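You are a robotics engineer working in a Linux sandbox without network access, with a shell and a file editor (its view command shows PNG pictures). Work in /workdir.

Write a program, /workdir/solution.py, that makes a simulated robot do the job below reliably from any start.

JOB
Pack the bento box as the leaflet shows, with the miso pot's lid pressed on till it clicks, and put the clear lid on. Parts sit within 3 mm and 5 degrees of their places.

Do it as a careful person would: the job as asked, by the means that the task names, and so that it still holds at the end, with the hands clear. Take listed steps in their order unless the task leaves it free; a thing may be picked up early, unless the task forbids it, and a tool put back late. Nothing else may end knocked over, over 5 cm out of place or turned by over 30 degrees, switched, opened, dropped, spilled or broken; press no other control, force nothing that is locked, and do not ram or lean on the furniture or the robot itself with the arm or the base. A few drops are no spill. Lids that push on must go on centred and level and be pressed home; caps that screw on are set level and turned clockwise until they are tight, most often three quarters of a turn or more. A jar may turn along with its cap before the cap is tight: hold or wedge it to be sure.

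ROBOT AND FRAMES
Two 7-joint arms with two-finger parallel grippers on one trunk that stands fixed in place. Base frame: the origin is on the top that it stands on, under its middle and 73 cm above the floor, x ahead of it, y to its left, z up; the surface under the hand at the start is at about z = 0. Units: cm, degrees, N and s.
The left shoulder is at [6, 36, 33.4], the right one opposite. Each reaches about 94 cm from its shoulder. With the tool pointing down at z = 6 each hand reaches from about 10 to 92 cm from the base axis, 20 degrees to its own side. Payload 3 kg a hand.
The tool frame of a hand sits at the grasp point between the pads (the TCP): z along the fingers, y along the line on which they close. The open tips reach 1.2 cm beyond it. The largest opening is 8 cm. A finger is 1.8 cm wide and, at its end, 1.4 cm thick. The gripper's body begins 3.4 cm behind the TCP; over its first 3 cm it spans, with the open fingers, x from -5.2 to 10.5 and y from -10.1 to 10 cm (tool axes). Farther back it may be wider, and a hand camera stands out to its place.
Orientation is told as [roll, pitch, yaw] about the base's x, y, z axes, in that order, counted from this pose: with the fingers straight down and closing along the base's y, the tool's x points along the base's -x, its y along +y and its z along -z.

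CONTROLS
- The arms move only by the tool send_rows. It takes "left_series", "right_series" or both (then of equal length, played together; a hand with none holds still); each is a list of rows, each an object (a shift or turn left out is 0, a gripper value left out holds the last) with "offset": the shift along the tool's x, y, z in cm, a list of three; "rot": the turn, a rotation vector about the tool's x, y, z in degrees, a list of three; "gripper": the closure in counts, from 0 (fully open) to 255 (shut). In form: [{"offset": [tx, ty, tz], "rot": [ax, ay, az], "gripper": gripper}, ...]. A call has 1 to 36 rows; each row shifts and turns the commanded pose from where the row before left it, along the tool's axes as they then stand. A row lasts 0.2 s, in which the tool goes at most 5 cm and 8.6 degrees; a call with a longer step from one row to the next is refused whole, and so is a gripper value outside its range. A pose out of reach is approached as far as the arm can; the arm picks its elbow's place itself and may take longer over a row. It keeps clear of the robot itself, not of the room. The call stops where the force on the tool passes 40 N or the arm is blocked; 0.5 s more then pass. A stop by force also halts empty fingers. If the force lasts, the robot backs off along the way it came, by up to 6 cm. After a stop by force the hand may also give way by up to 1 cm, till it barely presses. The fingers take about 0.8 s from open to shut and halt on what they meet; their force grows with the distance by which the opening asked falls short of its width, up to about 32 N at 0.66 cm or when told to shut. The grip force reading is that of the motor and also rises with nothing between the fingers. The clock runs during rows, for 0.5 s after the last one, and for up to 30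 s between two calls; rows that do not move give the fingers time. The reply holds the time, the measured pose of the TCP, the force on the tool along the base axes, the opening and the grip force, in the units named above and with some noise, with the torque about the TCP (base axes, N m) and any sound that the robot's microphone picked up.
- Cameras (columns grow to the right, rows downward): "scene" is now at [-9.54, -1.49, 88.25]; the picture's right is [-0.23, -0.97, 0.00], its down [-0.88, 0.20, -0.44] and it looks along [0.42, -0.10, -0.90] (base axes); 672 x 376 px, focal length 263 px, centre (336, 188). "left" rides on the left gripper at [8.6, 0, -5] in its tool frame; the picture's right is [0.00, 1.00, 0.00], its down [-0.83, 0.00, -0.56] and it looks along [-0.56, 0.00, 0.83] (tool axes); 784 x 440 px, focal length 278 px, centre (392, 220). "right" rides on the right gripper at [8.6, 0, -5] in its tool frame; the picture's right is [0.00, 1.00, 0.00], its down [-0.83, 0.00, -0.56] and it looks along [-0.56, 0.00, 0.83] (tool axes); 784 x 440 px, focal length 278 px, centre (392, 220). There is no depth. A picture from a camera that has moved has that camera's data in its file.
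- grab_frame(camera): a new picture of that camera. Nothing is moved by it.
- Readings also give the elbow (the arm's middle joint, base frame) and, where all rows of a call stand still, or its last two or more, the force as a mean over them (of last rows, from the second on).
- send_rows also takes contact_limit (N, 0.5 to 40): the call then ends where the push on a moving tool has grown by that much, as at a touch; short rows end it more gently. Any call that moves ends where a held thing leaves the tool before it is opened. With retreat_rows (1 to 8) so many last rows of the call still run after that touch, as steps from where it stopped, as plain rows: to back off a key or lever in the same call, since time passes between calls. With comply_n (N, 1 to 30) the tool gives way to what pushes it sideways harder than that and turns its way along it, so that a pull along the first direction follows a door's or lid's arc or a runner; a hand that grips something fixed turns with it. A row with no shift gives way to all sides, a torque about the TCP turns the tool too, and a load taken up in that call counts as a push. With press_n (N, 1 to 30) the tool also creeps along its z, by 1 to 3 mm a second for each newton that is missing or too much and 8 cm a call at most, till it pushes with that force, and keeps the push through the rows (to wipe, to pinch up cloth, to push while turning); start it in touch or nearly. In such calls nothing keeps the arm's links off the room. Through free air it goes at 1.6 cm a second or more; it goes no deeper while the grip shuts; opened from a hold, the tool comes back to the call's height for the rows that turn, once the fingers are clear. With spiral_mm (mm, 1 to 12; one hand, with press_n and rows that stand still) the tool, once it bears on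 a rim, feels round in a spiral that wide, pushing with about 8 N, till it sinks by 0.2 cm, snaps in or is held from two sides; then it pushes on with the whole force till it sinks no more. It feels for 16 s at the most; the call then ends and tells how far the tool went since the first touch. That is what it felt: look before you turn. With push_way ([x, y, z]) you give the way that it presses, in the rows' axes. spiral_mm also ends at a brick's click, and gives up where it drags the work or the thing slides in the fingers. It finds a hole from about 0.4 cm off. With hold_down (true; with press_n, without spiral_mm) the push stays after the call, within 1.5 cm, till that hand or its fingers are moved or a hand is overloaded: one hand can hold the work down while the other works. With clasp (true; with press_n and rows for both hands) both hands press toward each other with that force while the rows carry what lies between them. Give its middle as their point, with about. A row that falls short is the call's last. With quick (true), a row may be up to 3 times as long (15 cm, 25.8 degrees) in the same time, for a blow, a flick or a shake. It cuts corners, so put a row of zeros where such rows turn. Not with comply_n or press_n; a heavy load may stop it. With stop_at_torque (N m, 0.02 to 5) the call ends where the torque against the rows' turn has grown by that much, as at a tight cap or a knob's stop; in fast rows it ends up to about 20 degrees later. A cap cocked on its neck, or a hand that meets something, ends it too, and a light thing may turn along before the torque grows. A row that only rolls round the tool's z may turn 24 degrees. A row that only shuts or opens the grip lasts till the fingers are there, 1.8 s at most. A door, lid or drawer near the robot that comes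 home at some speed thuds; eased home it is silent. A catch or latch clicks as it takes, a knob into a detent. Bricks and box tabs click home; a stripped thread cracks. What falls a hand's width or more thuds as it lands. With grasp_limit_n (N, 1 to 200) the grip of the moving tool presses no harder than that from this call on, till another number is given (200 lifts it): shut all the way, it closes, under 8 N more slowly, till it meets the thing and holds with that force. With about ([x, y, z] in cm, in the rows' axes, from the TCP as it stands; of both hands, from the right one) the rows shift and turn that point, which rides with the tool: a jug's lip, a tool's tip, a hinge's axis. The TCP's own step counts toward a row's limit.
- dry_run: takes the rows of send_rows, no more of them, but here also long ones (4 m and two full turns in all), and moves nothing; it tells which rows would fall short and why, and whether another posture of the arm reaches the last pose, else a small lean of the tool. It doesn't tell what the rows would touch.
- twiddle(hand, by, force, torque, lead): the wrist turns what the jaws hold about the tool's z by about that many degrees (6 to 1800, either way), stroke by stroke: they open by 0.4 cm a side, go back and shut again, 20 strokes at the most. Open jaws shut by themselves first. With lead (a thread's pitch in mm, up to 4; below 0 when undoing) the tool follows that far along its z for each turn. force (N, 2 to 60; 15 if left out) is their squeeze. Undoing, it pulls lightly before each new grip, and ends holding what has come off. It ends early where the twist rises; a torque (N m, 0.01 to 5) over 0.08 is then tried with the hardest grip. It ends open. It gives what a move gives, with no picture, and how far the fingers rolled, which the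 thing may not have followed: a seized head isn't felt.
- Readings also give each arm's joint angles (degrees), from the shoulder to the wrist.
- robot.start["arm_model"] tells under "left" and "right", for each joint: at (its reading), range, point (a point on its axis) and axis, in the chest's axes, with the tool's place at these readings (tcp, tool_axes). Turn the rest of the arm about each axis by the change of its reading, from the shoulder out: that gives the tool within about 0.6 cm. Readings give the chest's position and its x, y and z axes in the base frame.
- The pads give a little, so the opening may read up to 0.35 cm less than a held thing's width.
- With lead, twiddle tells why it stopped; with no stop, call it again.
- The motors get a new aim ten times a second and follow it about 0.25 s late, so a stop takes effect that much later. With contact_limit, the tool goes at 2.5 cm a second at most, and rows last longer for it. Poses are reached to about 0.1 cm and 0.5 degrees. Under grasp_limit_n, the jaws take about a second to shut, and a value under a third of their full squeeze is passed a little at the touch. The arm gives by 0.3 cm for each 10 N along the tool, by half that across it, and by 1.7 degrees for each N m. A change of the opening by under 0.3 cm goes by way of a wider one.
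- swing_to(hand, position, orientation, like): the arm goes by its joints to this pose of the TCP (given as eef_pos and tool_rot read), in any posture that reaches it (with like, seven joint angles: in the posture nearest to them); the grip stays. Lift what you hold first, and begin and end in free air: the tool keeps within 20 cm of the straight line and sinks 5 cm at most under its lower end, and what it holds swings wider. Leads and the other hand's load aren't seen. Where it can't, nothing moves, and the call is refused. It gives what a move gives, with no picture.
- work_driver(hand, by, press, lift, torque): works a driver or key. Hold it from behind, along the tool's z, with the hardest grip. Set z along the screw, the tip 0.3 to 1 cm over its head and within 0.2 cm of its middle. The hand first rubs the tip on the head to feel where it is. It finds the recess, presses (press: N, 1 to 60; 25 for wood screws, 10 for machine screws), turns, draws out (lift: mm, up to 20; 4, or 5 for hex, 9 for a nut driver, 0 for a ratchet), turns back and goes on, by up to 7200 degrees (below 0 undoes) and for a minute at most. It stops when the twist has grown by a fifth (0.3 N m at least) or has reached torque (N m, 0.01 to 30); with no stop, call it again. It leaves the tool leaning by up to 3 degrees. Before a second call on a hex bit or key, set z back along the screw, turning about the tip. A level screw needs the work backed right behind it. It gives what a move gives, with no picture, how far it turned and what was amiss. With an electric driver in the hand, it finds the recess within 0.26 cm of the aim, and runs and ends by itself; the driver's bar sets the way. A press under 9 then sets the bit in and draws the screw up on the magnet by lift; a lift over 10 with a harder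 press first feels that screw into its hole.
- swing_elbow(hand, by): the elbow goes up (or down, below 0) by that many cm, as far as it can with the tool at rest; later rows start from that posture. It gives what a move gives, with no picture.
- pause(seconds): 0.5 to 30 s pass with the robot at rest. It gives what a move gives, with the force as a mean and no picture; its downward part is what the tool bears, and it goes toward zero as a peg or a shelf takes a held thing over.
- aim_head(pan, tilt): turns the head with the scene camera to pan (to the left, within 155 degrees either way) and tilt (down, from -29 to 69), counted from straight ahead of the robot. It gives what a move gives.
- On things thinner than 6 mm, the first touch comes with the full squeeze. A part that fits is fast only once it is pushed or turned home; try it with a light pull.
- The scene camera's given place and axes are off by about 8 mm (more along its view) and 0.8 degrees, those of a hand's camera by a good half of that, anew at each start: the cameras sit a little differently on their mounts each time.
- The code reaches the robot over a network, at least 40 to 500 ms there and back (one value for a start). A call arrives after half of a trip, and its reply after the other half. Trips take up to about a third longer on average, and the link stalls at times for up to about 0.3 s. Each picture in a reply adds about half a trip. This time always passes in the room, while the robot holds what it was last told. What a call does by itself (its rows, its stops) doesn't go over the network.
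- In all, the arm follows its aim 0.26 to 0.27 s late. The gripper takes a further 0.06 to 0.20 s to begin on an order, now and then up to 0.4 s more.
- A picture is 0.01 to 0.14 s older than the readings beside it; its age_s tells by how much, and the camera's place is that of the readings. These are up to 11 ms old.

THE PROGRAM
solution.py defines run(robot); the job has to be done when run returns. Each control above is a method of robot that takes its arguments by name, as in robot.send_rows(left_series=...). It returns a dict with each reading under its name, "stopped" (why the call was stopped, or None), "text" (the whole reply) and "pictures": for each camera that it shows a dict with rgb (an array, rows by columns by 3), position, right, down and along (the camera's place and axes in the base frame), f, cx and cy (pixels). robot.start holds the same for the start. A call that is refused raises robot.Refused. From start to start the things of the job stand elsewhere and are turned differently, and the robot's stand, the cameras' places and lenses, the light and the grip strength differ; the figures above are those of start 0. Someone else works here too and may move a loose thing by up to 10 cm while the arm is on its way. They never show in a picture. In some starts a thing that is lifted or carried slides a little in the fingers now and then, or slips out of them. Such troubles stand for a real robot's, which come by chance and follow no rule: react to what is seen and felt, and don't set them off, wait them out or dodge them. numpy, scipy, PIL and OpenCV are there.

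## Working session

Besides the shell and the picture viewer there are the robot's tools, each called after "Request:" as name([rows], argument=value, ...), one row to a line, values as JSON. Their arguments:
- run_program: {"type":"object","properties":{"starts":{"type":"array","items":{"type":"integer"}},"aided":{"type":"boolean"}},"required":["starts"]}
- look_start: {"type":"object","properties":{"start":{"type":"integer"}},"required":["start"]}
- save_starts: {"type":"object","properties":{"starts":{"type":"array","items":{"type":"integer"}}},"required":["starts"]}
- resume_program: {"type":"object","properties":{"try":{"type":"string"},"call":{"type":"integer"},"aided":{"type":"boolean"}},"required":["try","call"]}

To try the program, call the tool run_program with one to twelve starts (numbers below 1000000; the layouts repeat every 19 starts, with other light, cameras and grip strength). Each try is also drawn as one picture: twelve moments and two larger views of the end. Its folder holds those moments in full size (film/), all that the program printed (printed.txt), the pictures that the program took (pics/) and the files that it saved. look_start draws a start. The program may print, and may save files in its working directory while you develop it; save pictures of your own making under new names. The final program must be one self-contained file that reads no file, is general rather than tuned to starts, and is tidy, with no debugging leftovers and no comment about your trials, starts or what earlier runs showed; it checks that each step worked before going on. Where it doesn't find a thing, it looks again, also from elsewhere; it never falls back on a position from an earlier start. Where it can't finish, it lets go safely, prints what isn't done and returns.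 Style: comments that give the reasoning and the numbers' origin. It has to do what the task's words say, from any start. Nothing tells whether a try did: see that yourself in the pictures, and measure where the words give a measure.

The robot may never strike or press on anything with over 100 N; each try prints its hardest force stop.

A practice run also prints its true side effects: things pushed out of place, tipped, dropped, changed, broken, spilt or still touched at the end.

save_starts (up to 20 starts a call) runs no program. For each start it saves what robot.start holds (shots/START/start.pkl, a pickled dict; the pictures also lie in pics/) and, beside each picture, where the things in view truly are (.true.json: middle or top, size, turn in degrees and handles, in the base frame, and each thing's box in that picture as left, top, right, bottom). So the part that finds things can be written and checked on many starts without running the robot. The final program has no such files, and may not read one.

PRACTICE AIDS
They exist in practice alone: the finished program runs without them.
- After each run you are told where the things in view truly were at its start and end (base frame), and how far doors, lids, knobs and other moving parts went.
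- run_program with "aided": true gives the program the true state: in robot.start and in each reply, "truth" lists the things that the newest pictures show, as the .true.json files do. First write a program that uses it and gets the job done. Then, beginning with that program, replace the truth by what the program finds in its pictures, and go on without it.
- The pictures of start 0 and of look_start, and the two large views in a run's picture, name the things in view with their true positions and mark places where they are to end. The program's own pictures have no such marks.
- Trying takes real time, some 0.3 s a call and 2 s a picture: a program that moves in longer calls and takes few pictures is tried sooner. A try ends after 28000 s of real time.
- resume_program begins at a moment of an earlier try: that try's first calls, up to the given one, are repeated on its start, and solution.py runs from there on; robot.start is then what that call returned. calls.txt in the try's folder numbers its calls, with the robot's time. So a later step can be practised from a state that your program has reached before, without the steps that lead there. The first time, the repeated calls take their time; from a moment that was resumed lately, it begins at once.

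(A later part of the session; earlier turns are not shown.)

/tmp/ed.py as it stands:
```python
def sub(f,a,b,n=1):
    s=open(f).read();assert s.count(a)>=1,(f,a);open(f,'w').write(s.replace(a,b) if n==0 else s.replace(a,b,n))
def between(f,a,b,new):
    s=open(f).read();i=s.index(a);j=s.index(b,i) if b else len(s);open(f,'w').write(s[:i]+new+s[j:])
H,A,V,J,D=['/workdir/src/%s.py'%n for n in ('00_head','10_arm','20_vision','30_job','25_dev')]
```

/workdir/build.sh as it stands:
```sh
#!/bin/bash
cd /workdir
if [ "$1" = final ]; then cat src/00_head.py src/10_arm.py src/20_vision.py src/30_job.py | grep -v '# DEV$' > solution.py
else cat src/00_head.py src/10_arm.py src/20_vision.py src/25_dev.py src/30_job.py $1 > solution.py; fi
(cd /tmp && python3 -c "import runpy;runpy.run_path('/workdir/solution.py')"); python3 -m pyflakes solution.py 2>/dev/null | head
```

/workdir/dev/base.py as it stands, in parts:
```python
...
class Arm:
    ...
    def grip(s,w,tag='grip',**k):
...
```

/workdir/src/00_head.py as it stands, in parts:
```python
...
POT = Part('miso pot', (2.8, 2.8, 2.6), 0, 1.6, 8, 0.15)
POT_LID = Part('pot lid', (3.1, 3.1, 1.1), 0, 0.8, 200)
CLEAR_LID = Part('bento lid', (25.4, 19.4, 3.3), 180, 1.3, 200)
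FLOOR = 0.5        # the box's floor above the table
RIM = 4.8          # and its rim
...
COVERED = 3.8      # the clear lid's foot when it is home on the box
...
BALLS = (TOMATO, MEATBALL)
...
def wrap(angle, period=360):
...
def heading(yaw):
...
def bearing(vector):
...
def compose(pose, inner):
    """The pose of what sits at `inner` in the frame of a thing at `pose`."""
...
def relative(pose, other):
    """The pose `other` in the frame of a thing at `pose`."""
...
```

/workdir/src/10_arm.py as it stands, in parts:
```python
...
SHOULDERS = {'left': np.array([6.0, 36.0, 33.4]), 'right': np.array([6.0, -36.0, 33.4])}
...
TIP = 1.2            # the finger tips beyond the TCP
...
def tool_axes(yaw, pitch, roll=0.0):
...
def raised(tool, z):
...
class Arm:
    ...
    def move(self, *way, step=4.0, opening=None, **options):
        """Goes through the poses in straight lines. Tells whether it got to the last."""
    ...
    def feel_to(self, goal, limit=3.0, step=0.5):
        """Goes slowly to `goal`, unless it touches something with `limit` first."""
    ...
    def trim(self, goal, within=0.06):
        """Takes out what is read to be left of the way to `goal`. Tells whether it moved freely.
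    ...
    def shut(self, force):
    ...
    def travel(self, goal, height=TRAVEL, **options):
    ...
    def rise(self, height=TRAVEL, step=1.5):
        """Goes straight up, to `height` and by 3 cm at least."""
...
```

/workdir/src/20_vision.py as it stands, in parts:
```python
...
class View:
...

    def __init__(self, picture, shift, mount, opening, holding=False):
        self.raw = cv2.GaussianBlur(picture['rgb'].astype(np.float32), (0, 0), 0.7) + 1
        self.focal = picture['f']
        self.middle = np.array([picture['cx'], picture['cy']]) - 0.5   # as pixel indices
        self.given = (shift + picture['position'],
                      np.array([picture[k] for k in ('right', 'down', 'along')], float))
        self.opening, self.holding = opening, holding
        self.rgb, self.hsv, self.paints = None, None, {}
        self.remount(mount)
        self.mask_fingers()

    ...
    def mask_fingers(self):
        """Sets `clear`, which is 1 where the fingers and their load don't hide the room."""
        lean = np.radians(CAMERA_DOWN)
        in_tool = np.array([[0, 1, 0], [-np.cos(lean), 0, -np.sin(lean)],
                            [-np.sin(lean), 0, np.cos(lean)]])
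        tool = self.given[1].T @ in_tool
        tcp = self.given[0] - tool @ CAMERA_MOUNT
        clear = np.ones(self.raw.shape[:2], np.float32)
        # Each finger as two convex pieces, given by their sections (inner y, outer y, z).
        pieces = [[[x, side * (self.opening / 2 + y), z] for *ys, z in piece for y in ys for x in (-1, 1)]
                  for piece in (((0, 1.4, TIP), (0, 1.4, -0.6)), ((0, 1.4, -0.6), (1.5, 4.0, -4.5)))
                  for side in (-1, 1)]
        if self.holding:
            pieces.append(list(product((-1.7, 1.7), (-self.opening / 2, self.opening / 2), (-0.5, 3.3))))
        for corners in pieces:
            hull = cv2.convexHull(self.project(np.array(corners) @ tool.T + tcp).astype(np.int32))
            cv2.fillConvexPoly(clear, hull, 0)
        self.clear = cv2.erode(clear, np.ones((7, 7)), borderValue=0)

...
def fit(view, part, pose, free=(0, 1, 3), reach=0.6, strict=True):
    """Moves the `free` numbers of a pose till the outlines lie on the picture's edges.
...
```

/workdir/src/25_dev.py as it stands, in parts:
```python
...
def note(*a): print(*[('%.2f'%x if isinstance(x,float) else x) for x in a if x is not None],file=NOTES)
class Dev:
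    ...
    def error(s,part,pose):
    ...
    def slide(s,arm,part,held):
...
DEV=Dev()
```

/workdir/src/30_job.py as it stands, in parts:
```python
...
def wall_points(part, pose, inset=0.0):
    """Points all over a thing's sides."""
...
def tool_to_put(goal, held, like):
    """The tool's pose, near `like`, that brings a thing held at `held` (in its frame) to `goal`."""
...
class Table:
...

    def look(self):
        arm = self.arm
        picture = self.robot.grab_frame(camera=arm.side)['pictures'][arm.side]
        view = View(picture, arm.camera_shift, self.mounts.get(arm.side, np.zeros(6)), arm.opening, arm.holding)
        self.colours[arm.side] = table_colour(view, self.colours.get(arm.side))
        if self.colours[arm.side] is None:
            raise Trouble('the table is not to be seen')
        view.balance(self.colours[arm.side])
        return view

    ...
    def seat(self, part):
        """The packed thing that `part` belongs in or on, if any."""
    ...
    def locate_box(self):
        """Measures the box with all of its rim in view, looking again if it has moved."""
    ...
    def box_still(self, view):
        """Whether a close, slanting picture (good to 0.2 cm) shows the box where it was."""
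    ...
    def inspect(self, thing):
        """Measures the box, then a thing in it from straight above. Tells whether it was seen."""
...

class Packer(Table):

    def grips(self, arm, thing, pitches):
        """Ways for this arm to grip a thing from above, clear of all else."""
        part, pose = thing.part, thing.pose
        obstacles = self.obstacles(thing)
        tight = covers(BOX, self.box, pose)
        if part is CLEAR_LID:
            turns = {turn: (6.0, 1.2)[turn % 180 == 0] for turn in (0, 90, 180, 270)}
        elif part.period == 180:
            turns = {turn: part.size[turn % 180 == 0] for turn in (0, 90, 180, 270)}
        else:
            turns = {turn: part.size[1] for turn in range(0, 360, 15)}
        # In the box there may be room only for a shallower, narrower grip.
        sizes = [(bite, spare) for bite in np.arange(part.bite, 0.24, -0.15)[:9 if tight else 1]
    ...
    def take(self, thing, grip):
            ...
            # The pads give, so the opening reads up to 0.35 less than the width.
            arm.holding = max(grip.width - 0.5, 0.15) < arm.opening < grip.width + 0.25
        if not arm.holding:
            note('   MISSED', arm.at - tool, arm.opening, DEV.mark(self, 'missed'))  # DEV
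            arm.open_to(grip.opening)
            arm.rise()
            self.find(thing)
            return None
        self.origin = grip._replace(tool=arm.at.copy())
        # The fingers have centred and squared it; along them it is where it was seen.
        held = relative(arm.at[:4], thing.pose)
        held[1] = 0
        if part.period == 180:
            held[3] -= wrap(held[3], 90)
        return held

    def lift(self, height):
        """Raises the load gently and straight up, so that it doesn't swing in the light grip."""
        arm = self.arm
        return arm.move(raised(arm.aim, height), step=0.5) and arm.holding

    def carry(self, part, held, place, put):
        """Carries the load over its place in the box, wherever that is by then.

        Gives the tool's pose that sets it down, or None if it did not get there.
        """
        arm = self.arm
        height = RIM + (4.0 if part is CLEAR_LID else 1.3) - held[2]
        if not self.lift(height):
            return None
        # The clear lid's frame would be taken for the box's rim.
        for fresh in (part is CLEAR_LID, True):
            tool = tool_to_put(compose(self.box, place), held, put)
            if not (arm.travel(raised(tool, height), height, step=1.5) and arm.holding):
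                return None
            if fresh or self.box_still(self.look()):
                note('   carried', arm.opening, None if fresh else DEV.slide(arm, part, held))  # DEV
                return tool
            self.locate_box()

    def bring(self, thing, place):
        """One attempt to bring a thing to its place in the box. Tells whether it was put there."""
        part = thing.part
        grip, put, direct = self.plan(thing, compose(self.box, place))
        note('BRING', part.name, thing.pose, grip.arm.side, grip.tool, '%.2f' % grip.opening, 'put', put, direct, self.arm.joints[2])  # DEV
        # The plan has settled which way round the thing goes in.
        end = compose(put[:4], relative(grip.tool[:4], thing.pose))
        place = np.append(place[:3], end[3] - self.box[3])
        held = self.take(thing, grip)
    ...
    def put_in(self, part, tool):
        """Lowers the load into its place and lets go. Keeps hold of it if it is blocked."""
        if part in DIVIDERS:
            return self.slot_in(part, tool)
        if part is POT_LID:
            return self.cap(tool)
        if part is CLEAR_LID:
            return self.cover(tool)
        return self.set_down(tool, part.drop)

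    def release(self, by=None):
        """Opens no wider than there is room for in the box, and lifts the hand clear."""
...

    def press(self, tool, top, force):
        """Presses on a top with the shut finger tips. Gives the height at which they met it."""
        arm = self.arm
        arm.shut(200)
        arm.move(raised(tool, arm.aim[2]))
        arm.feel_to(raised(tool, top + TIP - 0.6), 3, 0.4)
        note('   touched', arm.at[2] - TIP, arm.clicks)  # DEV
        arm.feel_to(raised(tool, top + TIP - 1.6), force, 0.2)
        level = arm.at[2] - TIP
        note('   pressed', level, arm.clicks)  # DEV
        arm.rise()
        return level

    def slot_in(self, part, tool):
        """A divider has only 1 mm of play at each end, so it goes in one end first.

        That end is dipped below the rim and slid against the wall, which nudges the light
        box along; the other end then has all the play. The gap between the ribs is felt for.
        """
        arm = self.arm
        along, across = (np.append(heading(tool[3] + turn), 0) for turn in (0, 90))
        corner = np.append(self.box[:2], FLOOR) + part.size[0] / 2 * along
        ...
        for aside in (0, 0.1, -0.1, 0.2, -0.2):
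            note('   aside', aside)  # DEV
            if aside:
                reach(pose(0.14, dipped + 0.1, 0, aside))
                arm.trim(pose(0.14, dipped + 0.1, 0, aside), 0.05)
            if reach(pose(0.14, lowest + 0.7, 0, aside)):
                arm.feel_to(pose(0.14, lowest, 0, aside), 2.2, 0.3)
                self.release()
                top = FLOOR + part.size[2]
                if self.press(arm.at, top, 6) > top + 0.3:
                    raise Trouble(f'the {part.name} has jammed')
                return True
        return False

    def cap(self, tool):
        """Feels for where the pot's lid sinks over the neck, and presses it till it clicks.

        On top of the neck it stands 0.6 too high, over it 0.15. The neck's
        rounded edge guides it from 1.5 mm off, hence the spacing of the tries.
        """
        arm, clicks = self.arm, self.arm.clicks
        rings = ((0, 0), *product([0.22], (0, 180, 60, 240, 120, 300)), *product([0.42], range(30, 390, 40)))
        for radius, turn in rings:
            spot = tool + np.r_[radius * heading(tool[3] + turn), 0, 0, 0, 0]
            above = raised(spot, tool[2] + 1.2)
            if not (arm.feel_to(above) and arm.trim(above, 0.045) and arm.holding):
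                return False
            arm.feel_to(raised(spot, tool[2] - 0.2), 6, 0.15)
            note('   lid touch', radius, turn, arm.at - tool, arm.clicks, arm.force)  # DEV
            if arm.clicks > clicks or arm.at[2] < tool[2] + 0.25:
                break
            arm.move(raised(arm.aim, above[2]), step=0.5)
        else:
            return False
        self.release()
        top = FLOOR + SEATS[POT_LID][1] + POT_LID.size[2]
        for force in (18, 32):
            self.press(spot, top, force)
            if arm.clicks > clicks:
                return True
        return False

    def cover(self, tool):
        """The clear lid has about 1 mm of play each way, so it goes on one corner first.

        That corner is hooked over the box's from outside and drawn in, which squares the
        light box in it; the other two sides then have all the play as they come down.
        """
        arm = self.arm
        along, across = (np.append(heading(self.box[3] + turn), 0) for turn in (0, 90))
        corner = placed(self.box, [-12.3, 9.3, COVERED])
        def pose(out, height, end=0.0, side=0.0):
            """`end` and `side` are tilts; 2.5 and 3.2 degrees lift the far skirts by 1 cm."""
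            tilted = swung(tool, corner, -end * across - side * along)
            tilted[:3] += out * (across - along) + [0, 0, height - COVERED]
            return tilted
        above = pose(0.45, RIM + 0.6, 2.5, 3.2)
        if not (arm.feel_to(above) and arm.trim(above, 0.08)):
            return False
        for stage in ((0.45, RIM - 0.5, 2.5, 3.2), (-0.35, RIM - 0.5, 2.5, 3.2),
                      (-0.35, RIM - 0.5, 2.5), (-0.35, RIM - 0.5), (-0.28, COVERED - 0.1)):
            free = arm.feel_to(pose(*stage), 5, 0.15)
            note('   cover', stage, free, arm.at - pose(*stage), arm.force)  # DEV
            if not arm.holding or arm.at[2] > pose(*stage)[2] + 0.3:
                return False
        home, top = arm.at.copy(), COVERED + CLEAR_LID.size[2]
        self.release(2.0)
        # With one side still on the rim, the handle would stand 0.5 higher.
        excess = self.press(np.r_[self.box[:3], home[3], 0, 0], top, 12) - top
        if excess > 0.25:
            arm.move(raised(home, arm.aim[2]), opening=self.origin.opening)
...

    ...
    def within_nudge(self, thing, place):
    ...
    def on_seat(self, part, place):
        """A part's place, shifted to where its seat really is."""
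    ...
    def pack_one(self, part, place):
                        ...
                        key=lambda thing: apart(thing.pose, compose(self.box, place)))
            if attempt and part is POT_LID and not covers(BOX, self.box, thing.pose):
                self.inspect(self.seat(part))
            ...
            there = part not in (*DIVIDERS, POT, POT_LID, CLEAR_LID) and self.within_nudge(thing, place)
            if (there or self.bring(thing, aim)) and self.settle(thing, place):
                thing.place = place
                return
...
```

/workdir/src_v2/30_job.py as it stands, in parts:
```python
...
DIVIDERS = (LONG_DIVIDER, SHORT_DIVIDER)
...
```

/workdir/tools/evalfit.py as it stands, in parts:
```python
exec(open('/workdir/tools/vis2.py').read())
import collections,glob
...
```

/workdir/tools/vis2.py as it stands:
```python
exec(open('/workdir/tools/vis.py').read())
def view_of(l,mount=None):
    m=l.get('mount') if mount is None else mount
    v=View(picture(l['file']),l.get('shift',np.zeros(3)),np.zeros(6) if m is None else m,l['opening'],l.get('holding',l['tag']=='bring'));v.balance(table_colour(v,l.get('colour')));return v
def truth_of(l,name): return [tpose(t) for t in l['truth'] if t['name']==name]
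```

View /tmp/a.png

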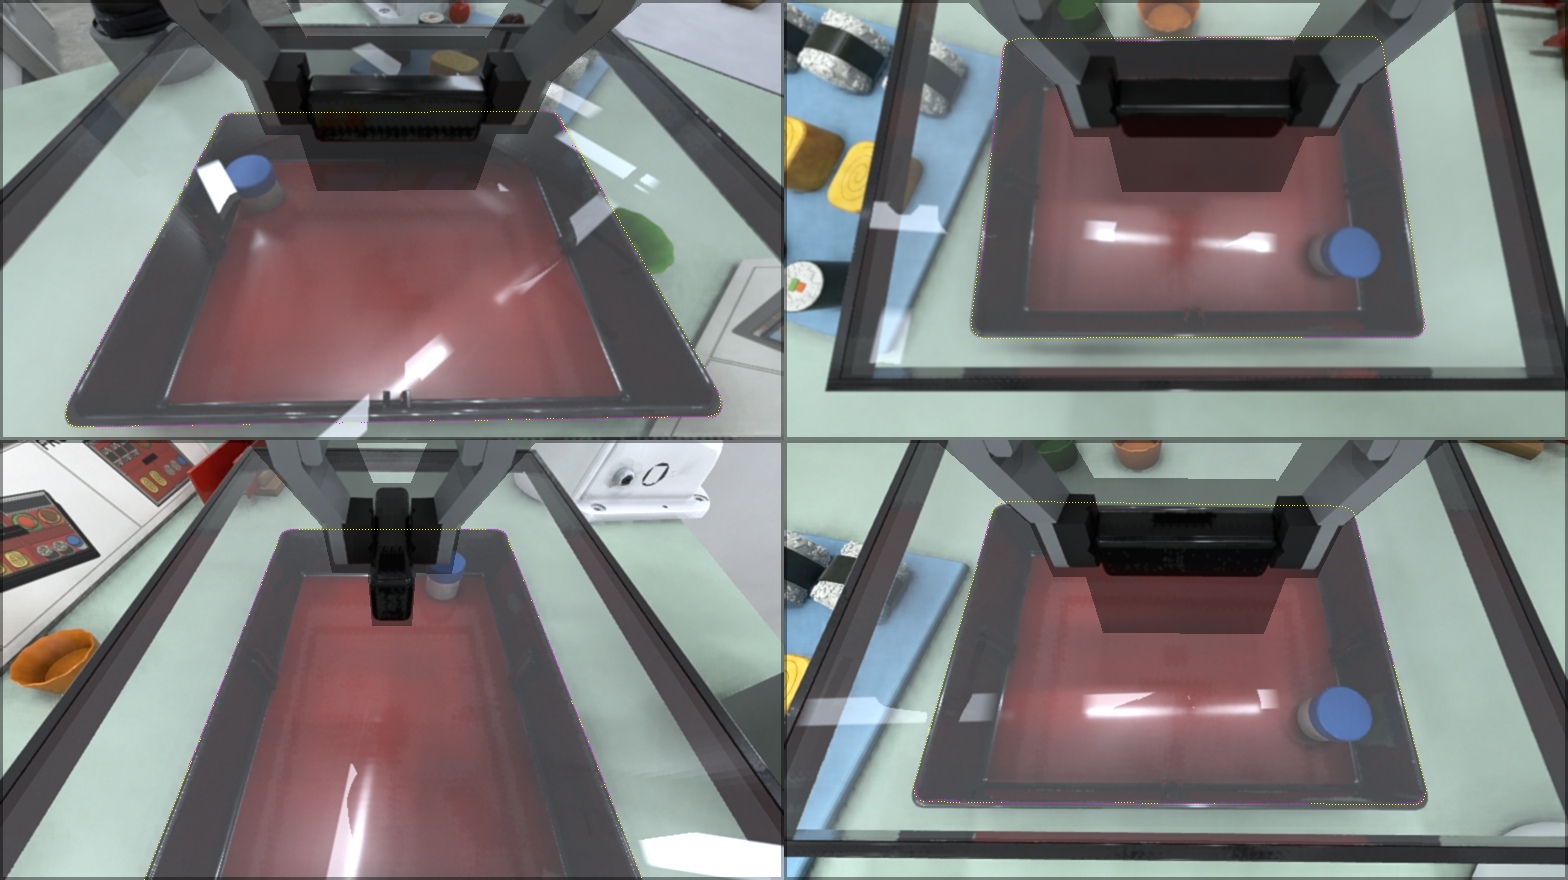

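```bash
cd /workdir; python3 - <<'E'
exec(open('/tmp/ed.py').read())
# load mask by depth
sub(V,"def __init__(self, picture, shift, mount, opening, holding=False):","def __init__(self, picture, shift, mount, opening, load=0.0):")
sub(V,"self.opening, self.holding = opening, holding","self.opening, self.load = opening, load   # how far a held thing reaches past the TCP")
sub(V,"""        if self.holding:
            pieces.append(list(product((-1.7, 1.7), (-self.opening / 2, self.opening / 2), (-0.5, 3.3))))""","""        if self.load:
            pieces.append(list(product((-1.7, 1.7), (-self.opening / 2, self.opening / 2), (-0.5, self.load))))""")
sub('/workdir/tools/vis2.py',"l.get('holding',l['tag']=='bring'))","3.3*l.get('holding',False))")
sub(J,"""    def look(self):
        arm = self.arm
""","""    def look(self, load=3.3):
        arm = self.arm
""")
sub(J,"arm.opening, arm.holding)","arm.opening, load * arm.holding)")
sub(J,"""        self.origin = grip._replace(tool=arm.at.copy())
        # The fingers have centred and squared it; along them it is where it was seen.
        held = relative(arm.at[:4], thing.pose)
        held[1] = 0
        if part.period == 180:
            held[3] -= wrap(held[3], 90)
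        return held
""","""        # The fingers have centred and squared it; along them it is where it was seen.
        held, level = relative(arm.at[:4], thing.pose), arm.at[2]
        held[1] = 0
        if part.period == 180:
            held[3] -= wrap(held[3], 90)
        if part is CLEAR_LID:
            self.draw_out(thing)
        self.origin = grip._replace(tool=raised(arm.at, level))
        thing.pose = compose(self.origin.tool[:4], held)
        return held

    def draw_out(self, thing):
        \"\"\"An arm's base bulges to 10 cm from its axis, and would catch the edge of what lies under it.\"\"\"
        arm, edge = self.arm, wall_points(thing.part, thing.pose)[:, :2]
        away = min((point - shoulder[:2] for point in edge for shoulder in SHOULDERS.values()), key=np.linalg.norm)
        if np.linalg.norm(away) < 10.7:
            shift = heading(bearing(away)) * 10.7 - away
            arm.move(raised(arm.aim, arm.aim[2] + 0.3), arm.aim + np.r_[shift, 0.3, 0, 0, 0], step=0.4)

    def hangs_level(self, held):
        \"\"\"Whether the clear lid is seen to hang level. Sets its height and turn in `held` to those seen.\"\"\"
        tool = self.arm.at[:4]
        pose, agreement = fit(self.look(), CLEAR_LID, compose(tool, held), (0, 1, 2, 3), 0.5, strict=False)
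        note('   hangs', relative(tool, pose) - held, agreement, DEV.slide(self.arm, CLEAR_LID, held))  # DEV
        if agreement > 0.3:
            held[2:] = relative(tool, pose)[2:]
        return agreement > 0.3
""")
between(J,"        if not self.lift(height):\n            return None\n        # The clear","    def bring(",'''        if not self.lift(height) or part is CLEAR_LID and not self.hangs_level(held):
            return None
        for fresh in (False, True):
            tool = tool_to_put(compose(self.box, place), held, put)
            if not (arm.travel(raised(tool, height), height, step=1.5) and arm.holding):
                return None
            if part is CLEAR_LID:
                # The box can't be measured through it.
                return tool_to_put(compose(self.box, place), held, put) if self.hangs_level(held) else None
            if fresh or self.box_still(self.look()):
                note('   carried', arm.opening, None if fresh else DEV.slide(arm, part, held))  # DEV
                return tool
            self.locate_box()

''')
between(J,"    def press(self","    def slot_in(",'''    def press(self, spot, top, force):
        """Presses on a top with the shut finger tips. Gives how much too high they found it."""
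        arm = self.arm
        # A leaning hand touches with the lower edge of its tips, which are 1.8 wide.
        tip = tool_axes(*arm.aim[3:]) @ [-0.9 * np.clip(arm.aim[4] / 10, -1, 1), 0, TIP]
        tool = np.r_[np.append(spot[:2], top) - tip, arm.aim[3:]]
        arm.move(raised(tool, arm.aim[2]), opening=0)
        arm.shut(200)
        arm.feel_to(raised(tool, tool[2] - 0.6), 3, 0.3)
        arm.feel_to(raised(tool, tool[2] - 1.6), force, 0.2)
        excess = arm.at[2] - tool[2]
        note('   pressed', excess)  # DEV
        arm.rise()
        return excess

''')
sub(J,"""                top = FLOOR + part.size[2]
                if self.press(arm.at, top, 6) > top + 0.3:""","""                if self.press(arm.at, FLOOR + part.size[2], 6) > 0.3:""")
between(J,"    def cap(self","    def cover(",'''    def cap(self, tool):
        """Presses the pot's lid on, and keeps hold of it till it has clicked.

        It drops over the neck within 1 mm, and under 12 N mostly draws the light pot in from 3 mm.
        """
        arm, pot = self.arm, self.seat(POT_LID)
        clicks, height = arm.clicks, arm.aim[2]
        for radius, turn in ((0, 0), *product((0.15, 0.3), (0, 180, 90, 270))):
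            # The pot shows just below the lid; a try that failed may have moved it.
            seen, agreement = fit(self.look(load=1.5), POT, pot.pose, (0, 1))
            note('   pot', seen - pot.pose, agreement, DEV.error(POT, seen))  # DEV
            if agreement > 0.6:
                tool[:2] += seen[:2] - pot.pose[:2]
                pot.pose = seen
            above = tool + np.r_[radius * heading(tool[3] + turn), 1.3, 0, 0, 0]
            if not (arm.feel_to(above) and arm.trim(above, 0.05) and arm.holding):
                return False
            arm.feel_to(raised(above, tool[2] - 0.3), 2, 0.15)
            note('   lid touch', radius, turn, arm.at - tool, arm.clicks)  # DEV
            arm.feel_to(raised(above, tool[2] - 1.0), 12 + 20 * radius, 0.15)
            if arm.clicks > clicks:
                self.capped = True
                self.release()
                return True
            arm.move(raised(arm.aim, height), step=1.0)
        return False

''')
between(J,"        for stage in ((0.45, RIM - 0.5","            free = arm.feel_to(pose(*stage)",'''        # It keeps drawing as it levels out, or the joints' slip of 1 mm would use up the play.
        for stage in ((0.45, RIM - 0.5, 2.5, 3.2), (-0.3, RIM - 0.5, 2.5, 3.2), (-0.42, RIM - 0.5, 2.5),
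                      (-0.54, RIM - 0.5), (-0.58, COVERED + 0.2), (-0.5, COVERED - 0.1)):
''')
between(J,"        home, top = arm.at.copy()","        if excess > 0.25:",'''        home = arm.at.copy()
        self.release(2.0)
        # With one side still on the rim, the handle would stand 0.5 higher.
        excess = self.press(self.box[:2] + home[:2] - tool[:2], COVERED + CLEAR_LID.size[2], 12)
''')
sub(J,"        if part is POT_LID:\n            return self.cap(tool)","        if part is POT_LID and not self.capped:\n            return self.cap(tool)")
sub(J,"class Packer(Table):\n","""class Packer(Table):

    def __init__(self, robot):
        super().__init__(robot)
        self.origin = None     # the grip by which the load was taken up
        self.capped = False    # whether the pot's lid has clicked
""")
between(J,"            if attempt and part is POT_LID","            if (there or",'''            loose_lid = part is POT_LID and not self.capped
            if attempt and loose_lid:
                self.inspect(self.seat(part))
            aim = self.on_seat(part, place) if loose_lid else place
            if part in BALLS:
                aim = (self.on_seat(part, place) + place) / 2
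            there = not (loose_lid or part in (*DIVIDERS, CLEAR_LID)) and self.within_nudge(thing, place)
            there = there and part is not POT
''')
E
grep -n "def within_nudge" -A4 src/30_job.py; grep -l "left the tool" runs/*/notes.txt | while read f; do echo $f; grep -B12 "left the tool" $f | grep -E "BRING|left the tool" | cut -c1-110; grep -A1 "left the tool" $f | grep -c LOST; done 2>/dev/null | head -60
```

```text
808:    def within_nudge(self, thing, place):
809-        shift, turn = self.offset(thing, place)
810-        return shift < 1.5 and abs(thing.pose[2] - place[2]) < 0.3 and (turn < 30 or thing.part is SUSHI)
811-
812-    def on_seat(self, part, place):
runs/018_start1/notes.txt
BRING meatball [ 25.13  29.47   0.8  -90.  ] right [ 25.13  29.47   3.7  120.     0.  ] 4.50 put [ 33.69 -12.1
   <423> stopped in row 8 (right hand): the held thing left the tool
0
runs/018_start3/notes.txt
BRING rice roll [  39.     22.64    0.8  -102.97] right [39.   22.64  4.1  77.03  0.  ] 6.40 put [34.89  2.95 
   <163> stopped in row 8 (right hand): the held thing left the tool
BRING meatball [ 32.55  31.05   0.8  -90.  ] right [32.55 31.05  3.7  90.    0.  ] 4.50 put [ 35.64 -11.61   3
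   <313> stopped in row 9 (right hand): the held thing left the tool
0
runs/018_start4/notes.txt
BRING cherry tomato [ 26.7   35.31   0.8  -90.  ] right [26.7  35.31  3.65 45.    0.  ] 4.30 put [35.73 -7.54 
   <259> stopped in row 3 (right hand): the held thing left the tool
0
runs/021_start0/notes.txt
BRING green side cup [ 41.59   9.35   0.   -90.  ] right [41.59  9.35  2.75 90.    0.    0.  ] 6.15 put [ 36.6
   <240> stopped in row 10 (right hand): the held thing left the tool
0
runs/021_start2/notes.txt
BRING sushi roll [ 16.01  21.57   0.8  -87.28] right [16.01 21.57  3.   92.72  0.    0.  ] 4.50 put [ 26.86 -1
   <952> stopped in row 10 (right hand): the held thing left the tool
BRING sushi roll [ 18.01  18.18   0.8  -76.95] right [ 18.01  18.18   3.   103.05   0.     0.  ] 4.50 put [ 26
   <967> stopped in row 8 (right hand): the held thing left the tool
0
runs/021_start5/notes.txt
BRING sushi roll [ 19.58  17.97   0.8  -82.93] right [19.58 17.97  3.   97.07  0.    0.  ] 4.50 put [20.75 -5.
   <381> stopped in row 8 (right hand): the held thing left the tool
0
runs/023_start17/notes.txt
BRING miso pot [ 43.74 -19.76   0.   -90.  ] left [ 43.74 -19.76   2.2    0.     0.     0.  ] 4.20 put [ 25.81
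   <66> stopped in row 20 (left hand): the held thing left the tool
0
runs/023_start9/notes.txt
BRING pot lid [ 48.91 -17.23   0.   -90.  ] left [ 48.91 -17.23   1.5   -0.     0.     0.  ] 4.50 put [ 23.2  
   <69> stopped in row 8 (left hand): the held thing left the tool
0
```

```bash
cd /workdir; ./build.sh
```

```text
(no output)
```

Request:
run_program(starts=[7,10,11,12,13,14,16,18], aided=true)

```text
start 7: the program ran to its end; ended at 711 s after 492 calls; force stops 0; side effects: none; picture: runs/024_start7/film.png
truly, at the start (base frame, cm): bento box middle [29.1, -3.8, 2.4], turned -94.0 degrees; long divider middle [42.9, -36.2, 2.9], turned -60.0 degrees; short divider middle [39.8, -38.0, 2.9], turned -60.0 degrees; rice roll middle [43.1, 32.8, 2.3], turned -76.0 degrees; rice roll middle [44.6, 26.5, 2.3], turned -76.0 degrees; rice roll middle [46.2, 20.2, 2.3], turned -76.0 degrees; omelette slice middle [36.7, 24.6, 2.0], turned -76.0 degrees; omelette slice middle [38.2, 18.3, 2.0], turned -76.0 degrees; sushi roll middle [29.6, 22.9, 2.1], turned -76.0 degrees; sushi roll middle [31.1, 16.6, 2.1], turned -76.0 degrees; cherry tomato middle [28.0, 29.4, 2.1], turned -76.0 degrees; meatball middle [35.1, 31.1, 2.2], turned -76.0 degrees; green side cup middle [44.1, 6.0, 1.0], turned -101.0 degrees; orange side cup middle [50.1, -7.4, 1.0], turned -90.0 degrees; miso pot middle [42.4, -7.2, 1.3], turned -103.0 degrees; bento lid middle [23.1, -33.0, 1.7], turned -90.0 degrees
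truly, at the end (base frame, cm): bento box middle [28.5, -4.1, 2.4], turned -94.0 degrees; long divider middle [28.6, -4.1, 2.4], turned -94.0 degrees; short divider middle [28.5, -4.1, 2.4], turned -4.0 degrees; rice roll middle [33.1, -2.0, 2.0], turned -93.0 degrees; rice roll middle [33.4, 1.6, 2.0], turned -94.0 degrees; rice roll middle [33.6, 5.1, 2.0], turned -94.0 degrees; omelette slice middle [24.3, -0.1, 1.7], turned -94.0 degrees; omelette slice middle [24.6, 4.5, 1.7], turned -94.0 degrees; sushi roll middle [23.7, -9.8, 1.8], turned -94.0 degrees; sushi roll middle [23.9, -6.2, 1.8], turned -93.0 degrees; cherry tomato middle [32.9, -7.7, 2.2], turned -79.0 degrees; meatball middle [32.5, -13.2, 2.3], turned -81.0 degrees; green side cup middle [32.8, -7.7, 1.5], turned -15.0 degrees; orange side cup middle [32.2, -13.2, 1.5], turned -5.0 degrees; miso pot middle [23.4, -13.5, 1.8], turned 164.0 degrees; bento lid middle [28.6, -4.1, 5.5], turned -94.0 degrees

start 10: the program ran to its end; ended at 784 s after 496 calls; force stops 0; side effects: none; picture: runs/024_start10/film.png
truly, at the start (base frame, cm): bento box middle [29.0, 5.7, 2.4], turned -82.0 degrees; long divider middle [45.5, -22.7, 2.9], turned -84.0 degrees; short divider middle [41.9, -23.0, 2.9], turned -84.0 degrees; rice roll middle [35.6, 42.2, 2.3], turned -84.0 degrees; rice roll middle [36.3, 35.8, 2.3], turned -84.0 degrees; rice roll middle [36.9, 29.3, 2.3], turned -84.0 degrees; omelette slice middle [28.1, 34.9, 2.0], turned -84.0 degrees; omelette slice middle [28.8, 28.5, 2.0], turned -84.0 degrees; sushi roll middle [20.8, 34.2, 2.1], turned -84.0 degrees; sushi roll middle [21.5, 27.7, 2.1], turned -84.0 degrees; meatball middle [27.4, 41.6,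 2.2], turned -84.0 degrees; green side cup middle [46.4, 19.3, 1.0], turned -107.0 degrees; orange side cup middle [46.2, 10.0, 1.0], turned -85.0 degrees; miso pot middle [44.3, 2.8, 1.3], turned -92.0 degrees; bento lid middle [23.2, -26.7, 1.7], turned -96.0 degrees; pot lid middle [46.8, -3.1, 0.6], turned 120.0 degrees
truly, at the end (base frame, cm): bento box middle [29.0, 5.2, 2.4], turned -81.0 degrees; long divider middle [29.0, 5.3, 2.4], turned -81.0 degrees; short divider middle [29.0, 5.2, 2.4], turned -171.0 degrees; rice roll middle [33.0, 8.3, 2.0], turned -81.0 degrees; rice roll middle [32.5, 11.9, 2.0], turned -81.0 degrees; rice roll middle [32.0, 15.5, 2.0], turned -81.0 degrees; omelette slice middle [24.0, 8.2, 1.7], turned -82.0 degrees; omelette slice middle [23.3, 12.8, 1.7], turned -81.0 degrees; sushi roll middle [25.6, -1.3, 1.8], turned -82.0 degrees; sushi roll middle [25.0, 2.2, 1.8], turned -83.0 degrees; cherry tomato middle [34.0, 2.7, 2.2], turned 16.0 degrees; meatball middle [34.9, -2.8, 2.2], turned 19.0 degrees; green side cup middle [33.9, 2.7, 1.5], turned -7.0 degrees; orange side cup middle [34.6, -2.7, 1.5], turned 14.0 degrees; miso pot middle [26.0, -4.9, 1.8], turned 6.0 degrees; bento lid middle [29.0, 5.2, 5.5], turned -81.0 degrees

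start 11: the program ran to its end; ended at 786 s after 451 calls; force stops 0; side effects: none; picture: runs/024_start11/film.png
truly, at the start (base frame, cm): bento box middle [27.2, -4.5, 2.4], turned -98.0 degrees; long divider middle [48.3, -36.3, 2.9], turned -97.0 degrees; short divider middle [44.8, -35.9, 2.9], turned -97.0 degrees; rice roll middle [35.8, 29.8, 2.3], turned -93.0 degrees; rice roll middle [35.4, 23.3, 2.3], turned -93.0 degrees; rice roll middle [35.1, 16.8, 2.3], turned -93.0 degrees; omelette slice middle [27.2, 23.7, 2.0], turned -93.0 degrees; omelette slice middle [26.9, 17.2, 2.0], turned -93.0 degrees; sushi roll middle [19.9, 24.1, 2.1], turned -93.0 degrees; sushi roll middle [19.6, 17.6, 2.1], turned -93.0 degrees; cherry tomato middle [20.3, 30.8, 2.1], turned -93.0 degrees; meatball middle [27.6, 30.4, 2.2], turned -93.0 degrees; green side cup middle [49.6, 5.3, 1.0], turned -102.0 degrees; orange side cup middle [42.9, -1.8, 1.0], turned -83.0 degrees; miso pot middle [44.7, -9.5, 1.3], turned -59.0 degrees; bento lid middle [27.2, -37.6, 1.7], turned -90.0 degrees
truly, at the end (base frame, cm): bento box middle [26.9, -4.8, 2.4], turned -98.0 degrees; long divider middle [26.9, -4.7, 2.4], turned -98.0 degrees; short divider middle [26.9, -4.7, 2.4], turned -8.0 degrees; rice roll middle [31.7, -2.9, 2.0], turned -97.0 degrees; rice roll middle [32.1, 0.6, 2.0], turned -97.0 degrees; rice roll middle [32.7, 4.2, 2.0], turned -97.0 degrees; omelette slice middle [23.0, -0.5, 1.7], turned -98.0 degrees; omelette slice middle [23.6, 4.1, 1.7], turned -98.0 degrees; sushi roll middle [21.6, -10.2, 1.8], turned -100.0 degrees; sushi roll middle [22.1, -6.5, 1.8], turned -98.0 degrees; cherry tomato middle [30.9,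 -8.5, 2.2], turned -86.0 degrees; meatball middle [30.2, -13.9, 2.3], turned -85.0 degrees; green side cup middle [31.0, -8.5, 1.5], turned -20.0 degrees; orange side cup middle [30.2, -13.9, 1.5], turned 5.0 degrees; miso pot middle [21.2, -13.8, 1.8], turned -156.0 degrees; bento lid middle [26.9, -4.8, 5.5], turned -98.0 degrees

start 12: the program ran to its end; ended at 559 s after 331 calls; force stops 0; side effects: none; picture: runs/024_start12/film.png
truly, at the start (base frame, cm): bento box middle [30.2, -5.0, 2.4], turned -86.0 degrees; long divider middle [50.0, -37.1, 2.9], turned -87.0 degrees; short divider middle [46.4, -37.3, 2.9], turned -87.0 degrees; rice roll middle [32.2, 27.5, 2.3], turned -94.0 degrees; rice roll middle [31.7, 21.0, 2.3], turned -94.0 degrees; rice roll middle [31.3, 14.5, 2.3], turned -94.0 degrees; omelette slice middle [23.6, 21.5, 2.0], turned -94.0 degrees; omelette slice middle [23.1, 15.0, 2.0], turned -94.0 degrees; sushi roll middle [16.3, 22.0, 2.1], turned -94.0 degrees; sushi roll middle [15.9, 15.5, 2.1], turned -94.0 degrees; cherry tomato middle [16.7, 28.7, 2.1], turned -94.0 degrees; meatball middle [24.0, 28.2, 2.2], turned -94.0 degrees; green side cup middle [41.8, 12.9, 1.0], turned -118.0 degrees; orange side cup middle [45.2, -0.6, 1.0], turned -76.0 degrees; miso pot middle [44.1, -9.8, 1.3], turned -66.0 degrees; bento lid middle [28.5, -36.5, 1.7], turned -73.0 degrees
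truly, at the end (base frame, cm): bento box middle [30.3, -4.8, 2.4], turned -85.0 degrees; long divider middle [30.3, -4.8, 2.4], turned -85.0 degrees; short divider middle [30.3, -4.8, 2.4], turned -175.0 degrees; rice roll middle [34.6, -2.1, 2.0], turned -85.0 degrees; rice roll middle [34.4, 1.5, 2.0], turned -85.0 degrees; rice roll middle [34.0, 5.0, 2.0], turned -85.0 degrees; omelette slice middle [25.5, -1.5, 1.7], turned -86.0 degrees; omelette slice middle [25.2, 3.1, 1.7], turned -86.0 degrees; sushi roll middle [16.3, 22.0, 2.1], turned -94.0 degrees; sushi roll middle [15.9, 15.5, 2.1], turned -94.0 degrees; cherry tomato middle [16.7, 28.7, 2.1], turned -94.0 degrees; meatball middle [35.3, -13.1, 2.2], turned -120.0 degrees; green side cup middle [35.0, -7.7, 1.5], turned -24.0 degrees; orange side cup middle [35.3, -13.0, 1.5], turned 18.0 degrees; miso pot middle [44.1, -9.8, 1.3], turned -66.0 degrees; bento lid middle [28.5, -36.5, 1.7], turned -73.0 degrees
Stopped: the cherry tomato could not be packed. Not done: cherry tomato, sushi roll, sushi roll, miso pot, pot lid, bento lid.

start 13: the program ran to its end; ended at 828 s after 516 calls; force stops 0; side effects: none; picture: runs/024_start13/film.png
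truly, at the start (base frame, cm): bento box middle [25.7, -4.0, 2.4], turned -82.0 degrees; long divider middle [49.1, -33.5, 2.9], turned -90.0 degrees; short divider middle [45.5, -33.5, 2.9], turned -90.0 degrees; rice roll middle [34.1, 32.0, 2.3], turned -99.0 degrees; rice roll middle [33.1, 25.5, 2.3], turned -99.0 degrees; rice roll middle [32.0, 19.1, 2.3], turned -99.0 degrees; omelette slice middle [25.0, 26.8, 2.0], turned -99.0 degrees; omelette slice middle [23.9, 20.4, 2.0], turned -99.0 degrees; sushi roll middle [17.8, 28.0, 2.1], turned -99.0 degrees; sushi roll middle [16.7, 21.5, 2.1], turned -99.0 degrees; cherry tomato middle [18.8, 34.6, 2.1], turned -99.0 degrees; meatball middle [26.0, 33.4, 2.2], turned -99.0 degrees; green side cup middle [46.0, 11.9, 1.0], turned -84.0 degrees; orange side cup middle [48.6, -0.6, 1.0], turned -90.0 degrees; miso pot middle [41.9, -7.7, 1.3], turned -74.0 degrees; bento lid middle [27.1, -35.5, 1.7], turned -120.0 degrees
truly, at the end (base frame, cm): bento box middle [25.9, -4.4, 2.4], turned -82.0 degrees; long divider middle [25.9, -4.4, 2.4], turned -82.0 degrees; short divider middle [25.9, -4.4, 2.4], turned -172.0 degrees; rice roll middle [30.0, -1.4, 2.0], turned -81.0 degrees; rice roll middle [29.4, 2.2, 2.0], turned -81.0 degrees; rice roll middle [29.0, 5.8, 2.0], turned -81.0 degrees; omelette slice middle [20.9, -1.4, 1.7], turned -82.0 degrees; omelette slice middle [20.2, 3.2, 1.7], turned -82.0 degrees; sushi roll middle [22.2, -11.0, 1.8], turned -82.0 degrees; sushi roll middle [21.8, -7.4, 1.8], turned -80.0 degrees; cherry tomato middle [30.8, -7.0, 2.2], turned -106.0 degrees; meatball middle [31.6, -12.3, 2.2], turned -136.0 degrees; green side cup middle [30.7, -7.0, 1.5], turned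 15.0 degrees; orange side cup middle [31.5, -12.3, 1.5], turned 9.0 degrees; miso pot middle [22.9, -14.7, 1.8], turned -155.0 degrees; bento lid middle [25.8, -4.5, 5.5], turned -82.0 degrees

start 14: the program ran to its end; ended at 823 s after 587 calls; force stops 0; side effects: none; picture: runs/024_start14/film.png
truly, at the start (base frame, cm): bento box middle [25.6, -3.5, 2.4], turned -83.0 degrees; long divider middle [48.9, -34.9, 2.9], turned -91.0 degrees; short divider middle [45.3, -34.9, 2.9], turned -91.0 degrees; rice roll middle [35.3, 32.6, 2.3], turned -95.0 degrees; rice roll middle [34.8, 26.1, 2.3], turned -95.0 degrees; rice roll middle [34.2, 19.6, 2.3], turned -95.0 degrees; omelette slice middle [26.6, 26.8, 2.0], turned -95.0 degrees; omelette slice middle [26.0, 20.3, 2.0], turned -95.0 degrees; sushi roll middle [19.3, 27.5, 2.1], turned -95.0 degrees; sushi roll middle [18.8, 21.0, 2.1], turned -95.0 degrees; cherry tomato middle [19.9, 34.1, 2.1], turned -95.0 degrees; meatball middle [27.2, 33.5, 2.2], turned -95.0 degrees; green side cup middle [47.2, 7.0, 1.0], turned -108.0 degrees; orange side cup middle [45.4, -3.5, 1.0], turned -57.0 degrees; miso pot middle [40.6, -10.5, 1.3], turned -101.0 degrees; bento lid middle [26.8, -37.4, 1.7], turned -115.0 degrees
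truly, at the end (base frame, cm): bento box middle [25.3, -3.9, 2.4], turned -82.0 degrees; long divider middle [25.3, -3.9, 2.4], turned -82.0 degrees; short divider middle [25.3, -3.9, 2.4], turned -172.0 degrees; rice roll middle [29.6, -0.9, 2.0], turned -82.0 degrees; rice roll middle [29.0, 2.7, 2.0], turned -82.0 degrees; rice roll middle [28.5, 6.3, 2.0], turned -83.0 degrees; omelette slice middle [20.5, -0.9, 1.7], turned -82.0 degrees; omelette slice middle [19.9, 3.7, 1.7], turned -83.0 degrees; sushi roll middle [21.7, -10.6, 1.8], turned -84.0 degrees; sushi roll middle [21.3, -6.8, 1.8], turned -80.0 degrees; cherry tomato middle [30.3, -6.5, 2.2], turned -99.0 degrees; meatball middle [31.0, -11.9, 2.3], turned -111.0 degrees; green side cup middle [30.0, -6.7, 1.5], turned -9.0 degrees; orange side cup middle [31.1, -11.9, 1.5], turned 42.0 degrees; miso pot middle [22.3, -14.2, 1.8], turned 177.0 degrees; bento lid middle [25.3, -4.0, 5.5], turned -82.0 degrees

start 16: the program ran to its end; ended at 782 s after 502 calls; force stops 0; side effects: none; picture: runs/024_start16/film.png
truly, at the start (base frame, cm): bento box middle [30.0, -3.3, 2.4], turned -85.0 degrees; long divider middle [49.6, -36.5, 2.9], turned -92.0 degrees; short divider middle [46.0, -36.4, 2.9], turned -92.0 degrees; rice roll middle [39.1, 27.8, 2.3], turned -125.0 degrees; rice roll middle [35.4, 22.5, 2.3], turned -125.0 degrees; rice roll middle [31.7, 17.2, 2.3], turned -125.0 degrees; omelette slice middle [28.6, 27.2, 2.0], turned -125.0 degrees; omelette slice middle [24.9, 21.8, 2.0], turned -125.0 degrees; sushi roll middle [22.6, 31.3, 2.1], turned -125.0 degrees; sushi roll middle [18.9, 26.0, 2.1], turned -125.0 degrees; cherry tomato middle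 [26.5, 36.8, 2.1], turned -125.0 degrees; meatball middle [32.5, 32.7, 2.2], turned -125.0 degrees; green side cup middle [46.5, 6.9, 1.0], turned -81.0 degrees; orange side cup middle [45.2, -0.7, 1.0], turned -91.0 degrees; miso pot middle [46.4, -10.3, 1.3], turned -82.0 degrees; bento lid middle [29.5, -31.9, 1.7], turned -98.0 degrees
truly, at the end (base frame, cm): bento box middle [29.7, -3.8, 2.4], turned -85.0 degrees; long divider middle [29.7, -3.8, 2.4], turned -85.0 degrees; short divider middle [29.7, -3.8, 2.4], turned -175.0 degrees; rice roll middle [33.9, -1.0, 2.0], turned -85.0 degrees; rice roll middle [33.7, 2.6, 2.0], turned -85.0 degrees; rice roll middle [33.4, 6.2, 2.0], turned -85.0 degrees; omelette slice middle [24.9, -0.3, 1.7], turned -86.0 degrees; omelette slice middle [24.6, 4.2, 1.7], turned -85.0 degrees; sushi roll middle [25.7, -10.1, 1.8], turned -87.0 degrees; sushi roll middle [25.4, -6.5, 1.8], turned -86.0 degrees; cherry tomato middle [34.4, -6.6, 2.2], turned -159.0 degrees; meatball middle [34.9, -12.0, 2.3], turned -120.0 degrees; green side cup middle [34.5, -6.6, 1.5], turned 14.0 degrees; orange side cup middle [35.0, -11.9, 1.5], turned 3.0 degrees; miso pot middle [26.1, -13.8, 1.8], turned -166.0 degrees; bento lid middle [29.7, -3.8, 5.5], turned -85.0 degrees

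start 18: the program ran to its end; ended at 662 s after 402 calls; force stops 0; side effects: none; picture: runs/024_start18/film.png
truly, at the start (base frame, cm): bento box middle [28.2, -4.7, 2.4], turned -86.0 degrees; long divider middle [48.8, -37.4, 2.9], turned -96.0 degrees; short divider middle [45.2, -37.0, 2.9], turned -96.0 degrees; rice roll middle [33.3, 28.0, 2.3], turned -98.0 degrees; rice roll middle [32.4, 21.6, 2.3], turned -98.0 degrees; rice roll middle [31.4, 15.2, 2.3], turned -98.0 degrees; omelette slice middle [24.2, 22.8, 2.0], turned -98.0 degrees; omelette slice middle [23.3, 16.3, 2.0], turned -98.0 degrees; sushi roll middle [17.0, 23.8, 2.1], turned -98.0 degrees; sushi roll middle [16.1, 17.4, 2.1], turned -98.0 degrees; cherry tomato middle [18.0, 30.5, 2.1], turned -98.0 degrees; meatball middle [25.2, 29.4, 2.2], turned -98.0 degrees; green side cup middle [44.6, 9.5, 1.0], turned -69.0 degrees; orange side cup middle [47.4, -3.3, 1.0], turned -85.0 degrees; miso pot middle [49.1, -10.6, 1.3], turned -73.0 degrees; bento lid middle [29.7, -34.0, 1.7], turned -85.0 degrees
truly, at the end (base frame, cm): bento box middle [28.2, -4.4, 2.4], turned -86.0 degrees; long divider middle [28.2, -4.4, 2.4], turned -86.0 degrees; short divider middle [28.2, -4.4, 2.4], turned -176.0 degrees; rice roll middle [32.5, -1.7, 2.0], turned -86.0 degrees; rice roll middle [32.3, 1.9, 2.0], turned -87.0 degrees; rice roll middle [32.0, 5.5, 2.0], turned -86.0 degrees; omelette slice middle [23.5, -1.0, 1.7], turned -86.0 degrees; omelette slice middle [23.1, 3.6, 1.7], turned -86.0 degrees; sushi roll middle [24.1, -10.6, 1.8], turned -86.0 degrees; sushi roll middle [23.8, -7.1, 1.8], turned -87.0 degrees; cherry tomato middle [32.8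, -7.3, 2.2], turned -95.0 degrees; meatball middle [33.2, -12.7, 2.3], turned -123.0 degrees; green side cup middle [32.9, -7.2, 1.5], turned 24.0 degrees; orange side cup middle [33.3, -12.6, 1.5], turned 9.0 degrees; miso pot middle [49.1, -10.6, 1.3], turned -73.0 degrees; bento lid middle [29.7, -34.0, 1.7], turned -85.0 degrees
Stopped: the box does not keep still enough to set the camera by. Not done: miso pot, pot lid, bento lid.
```

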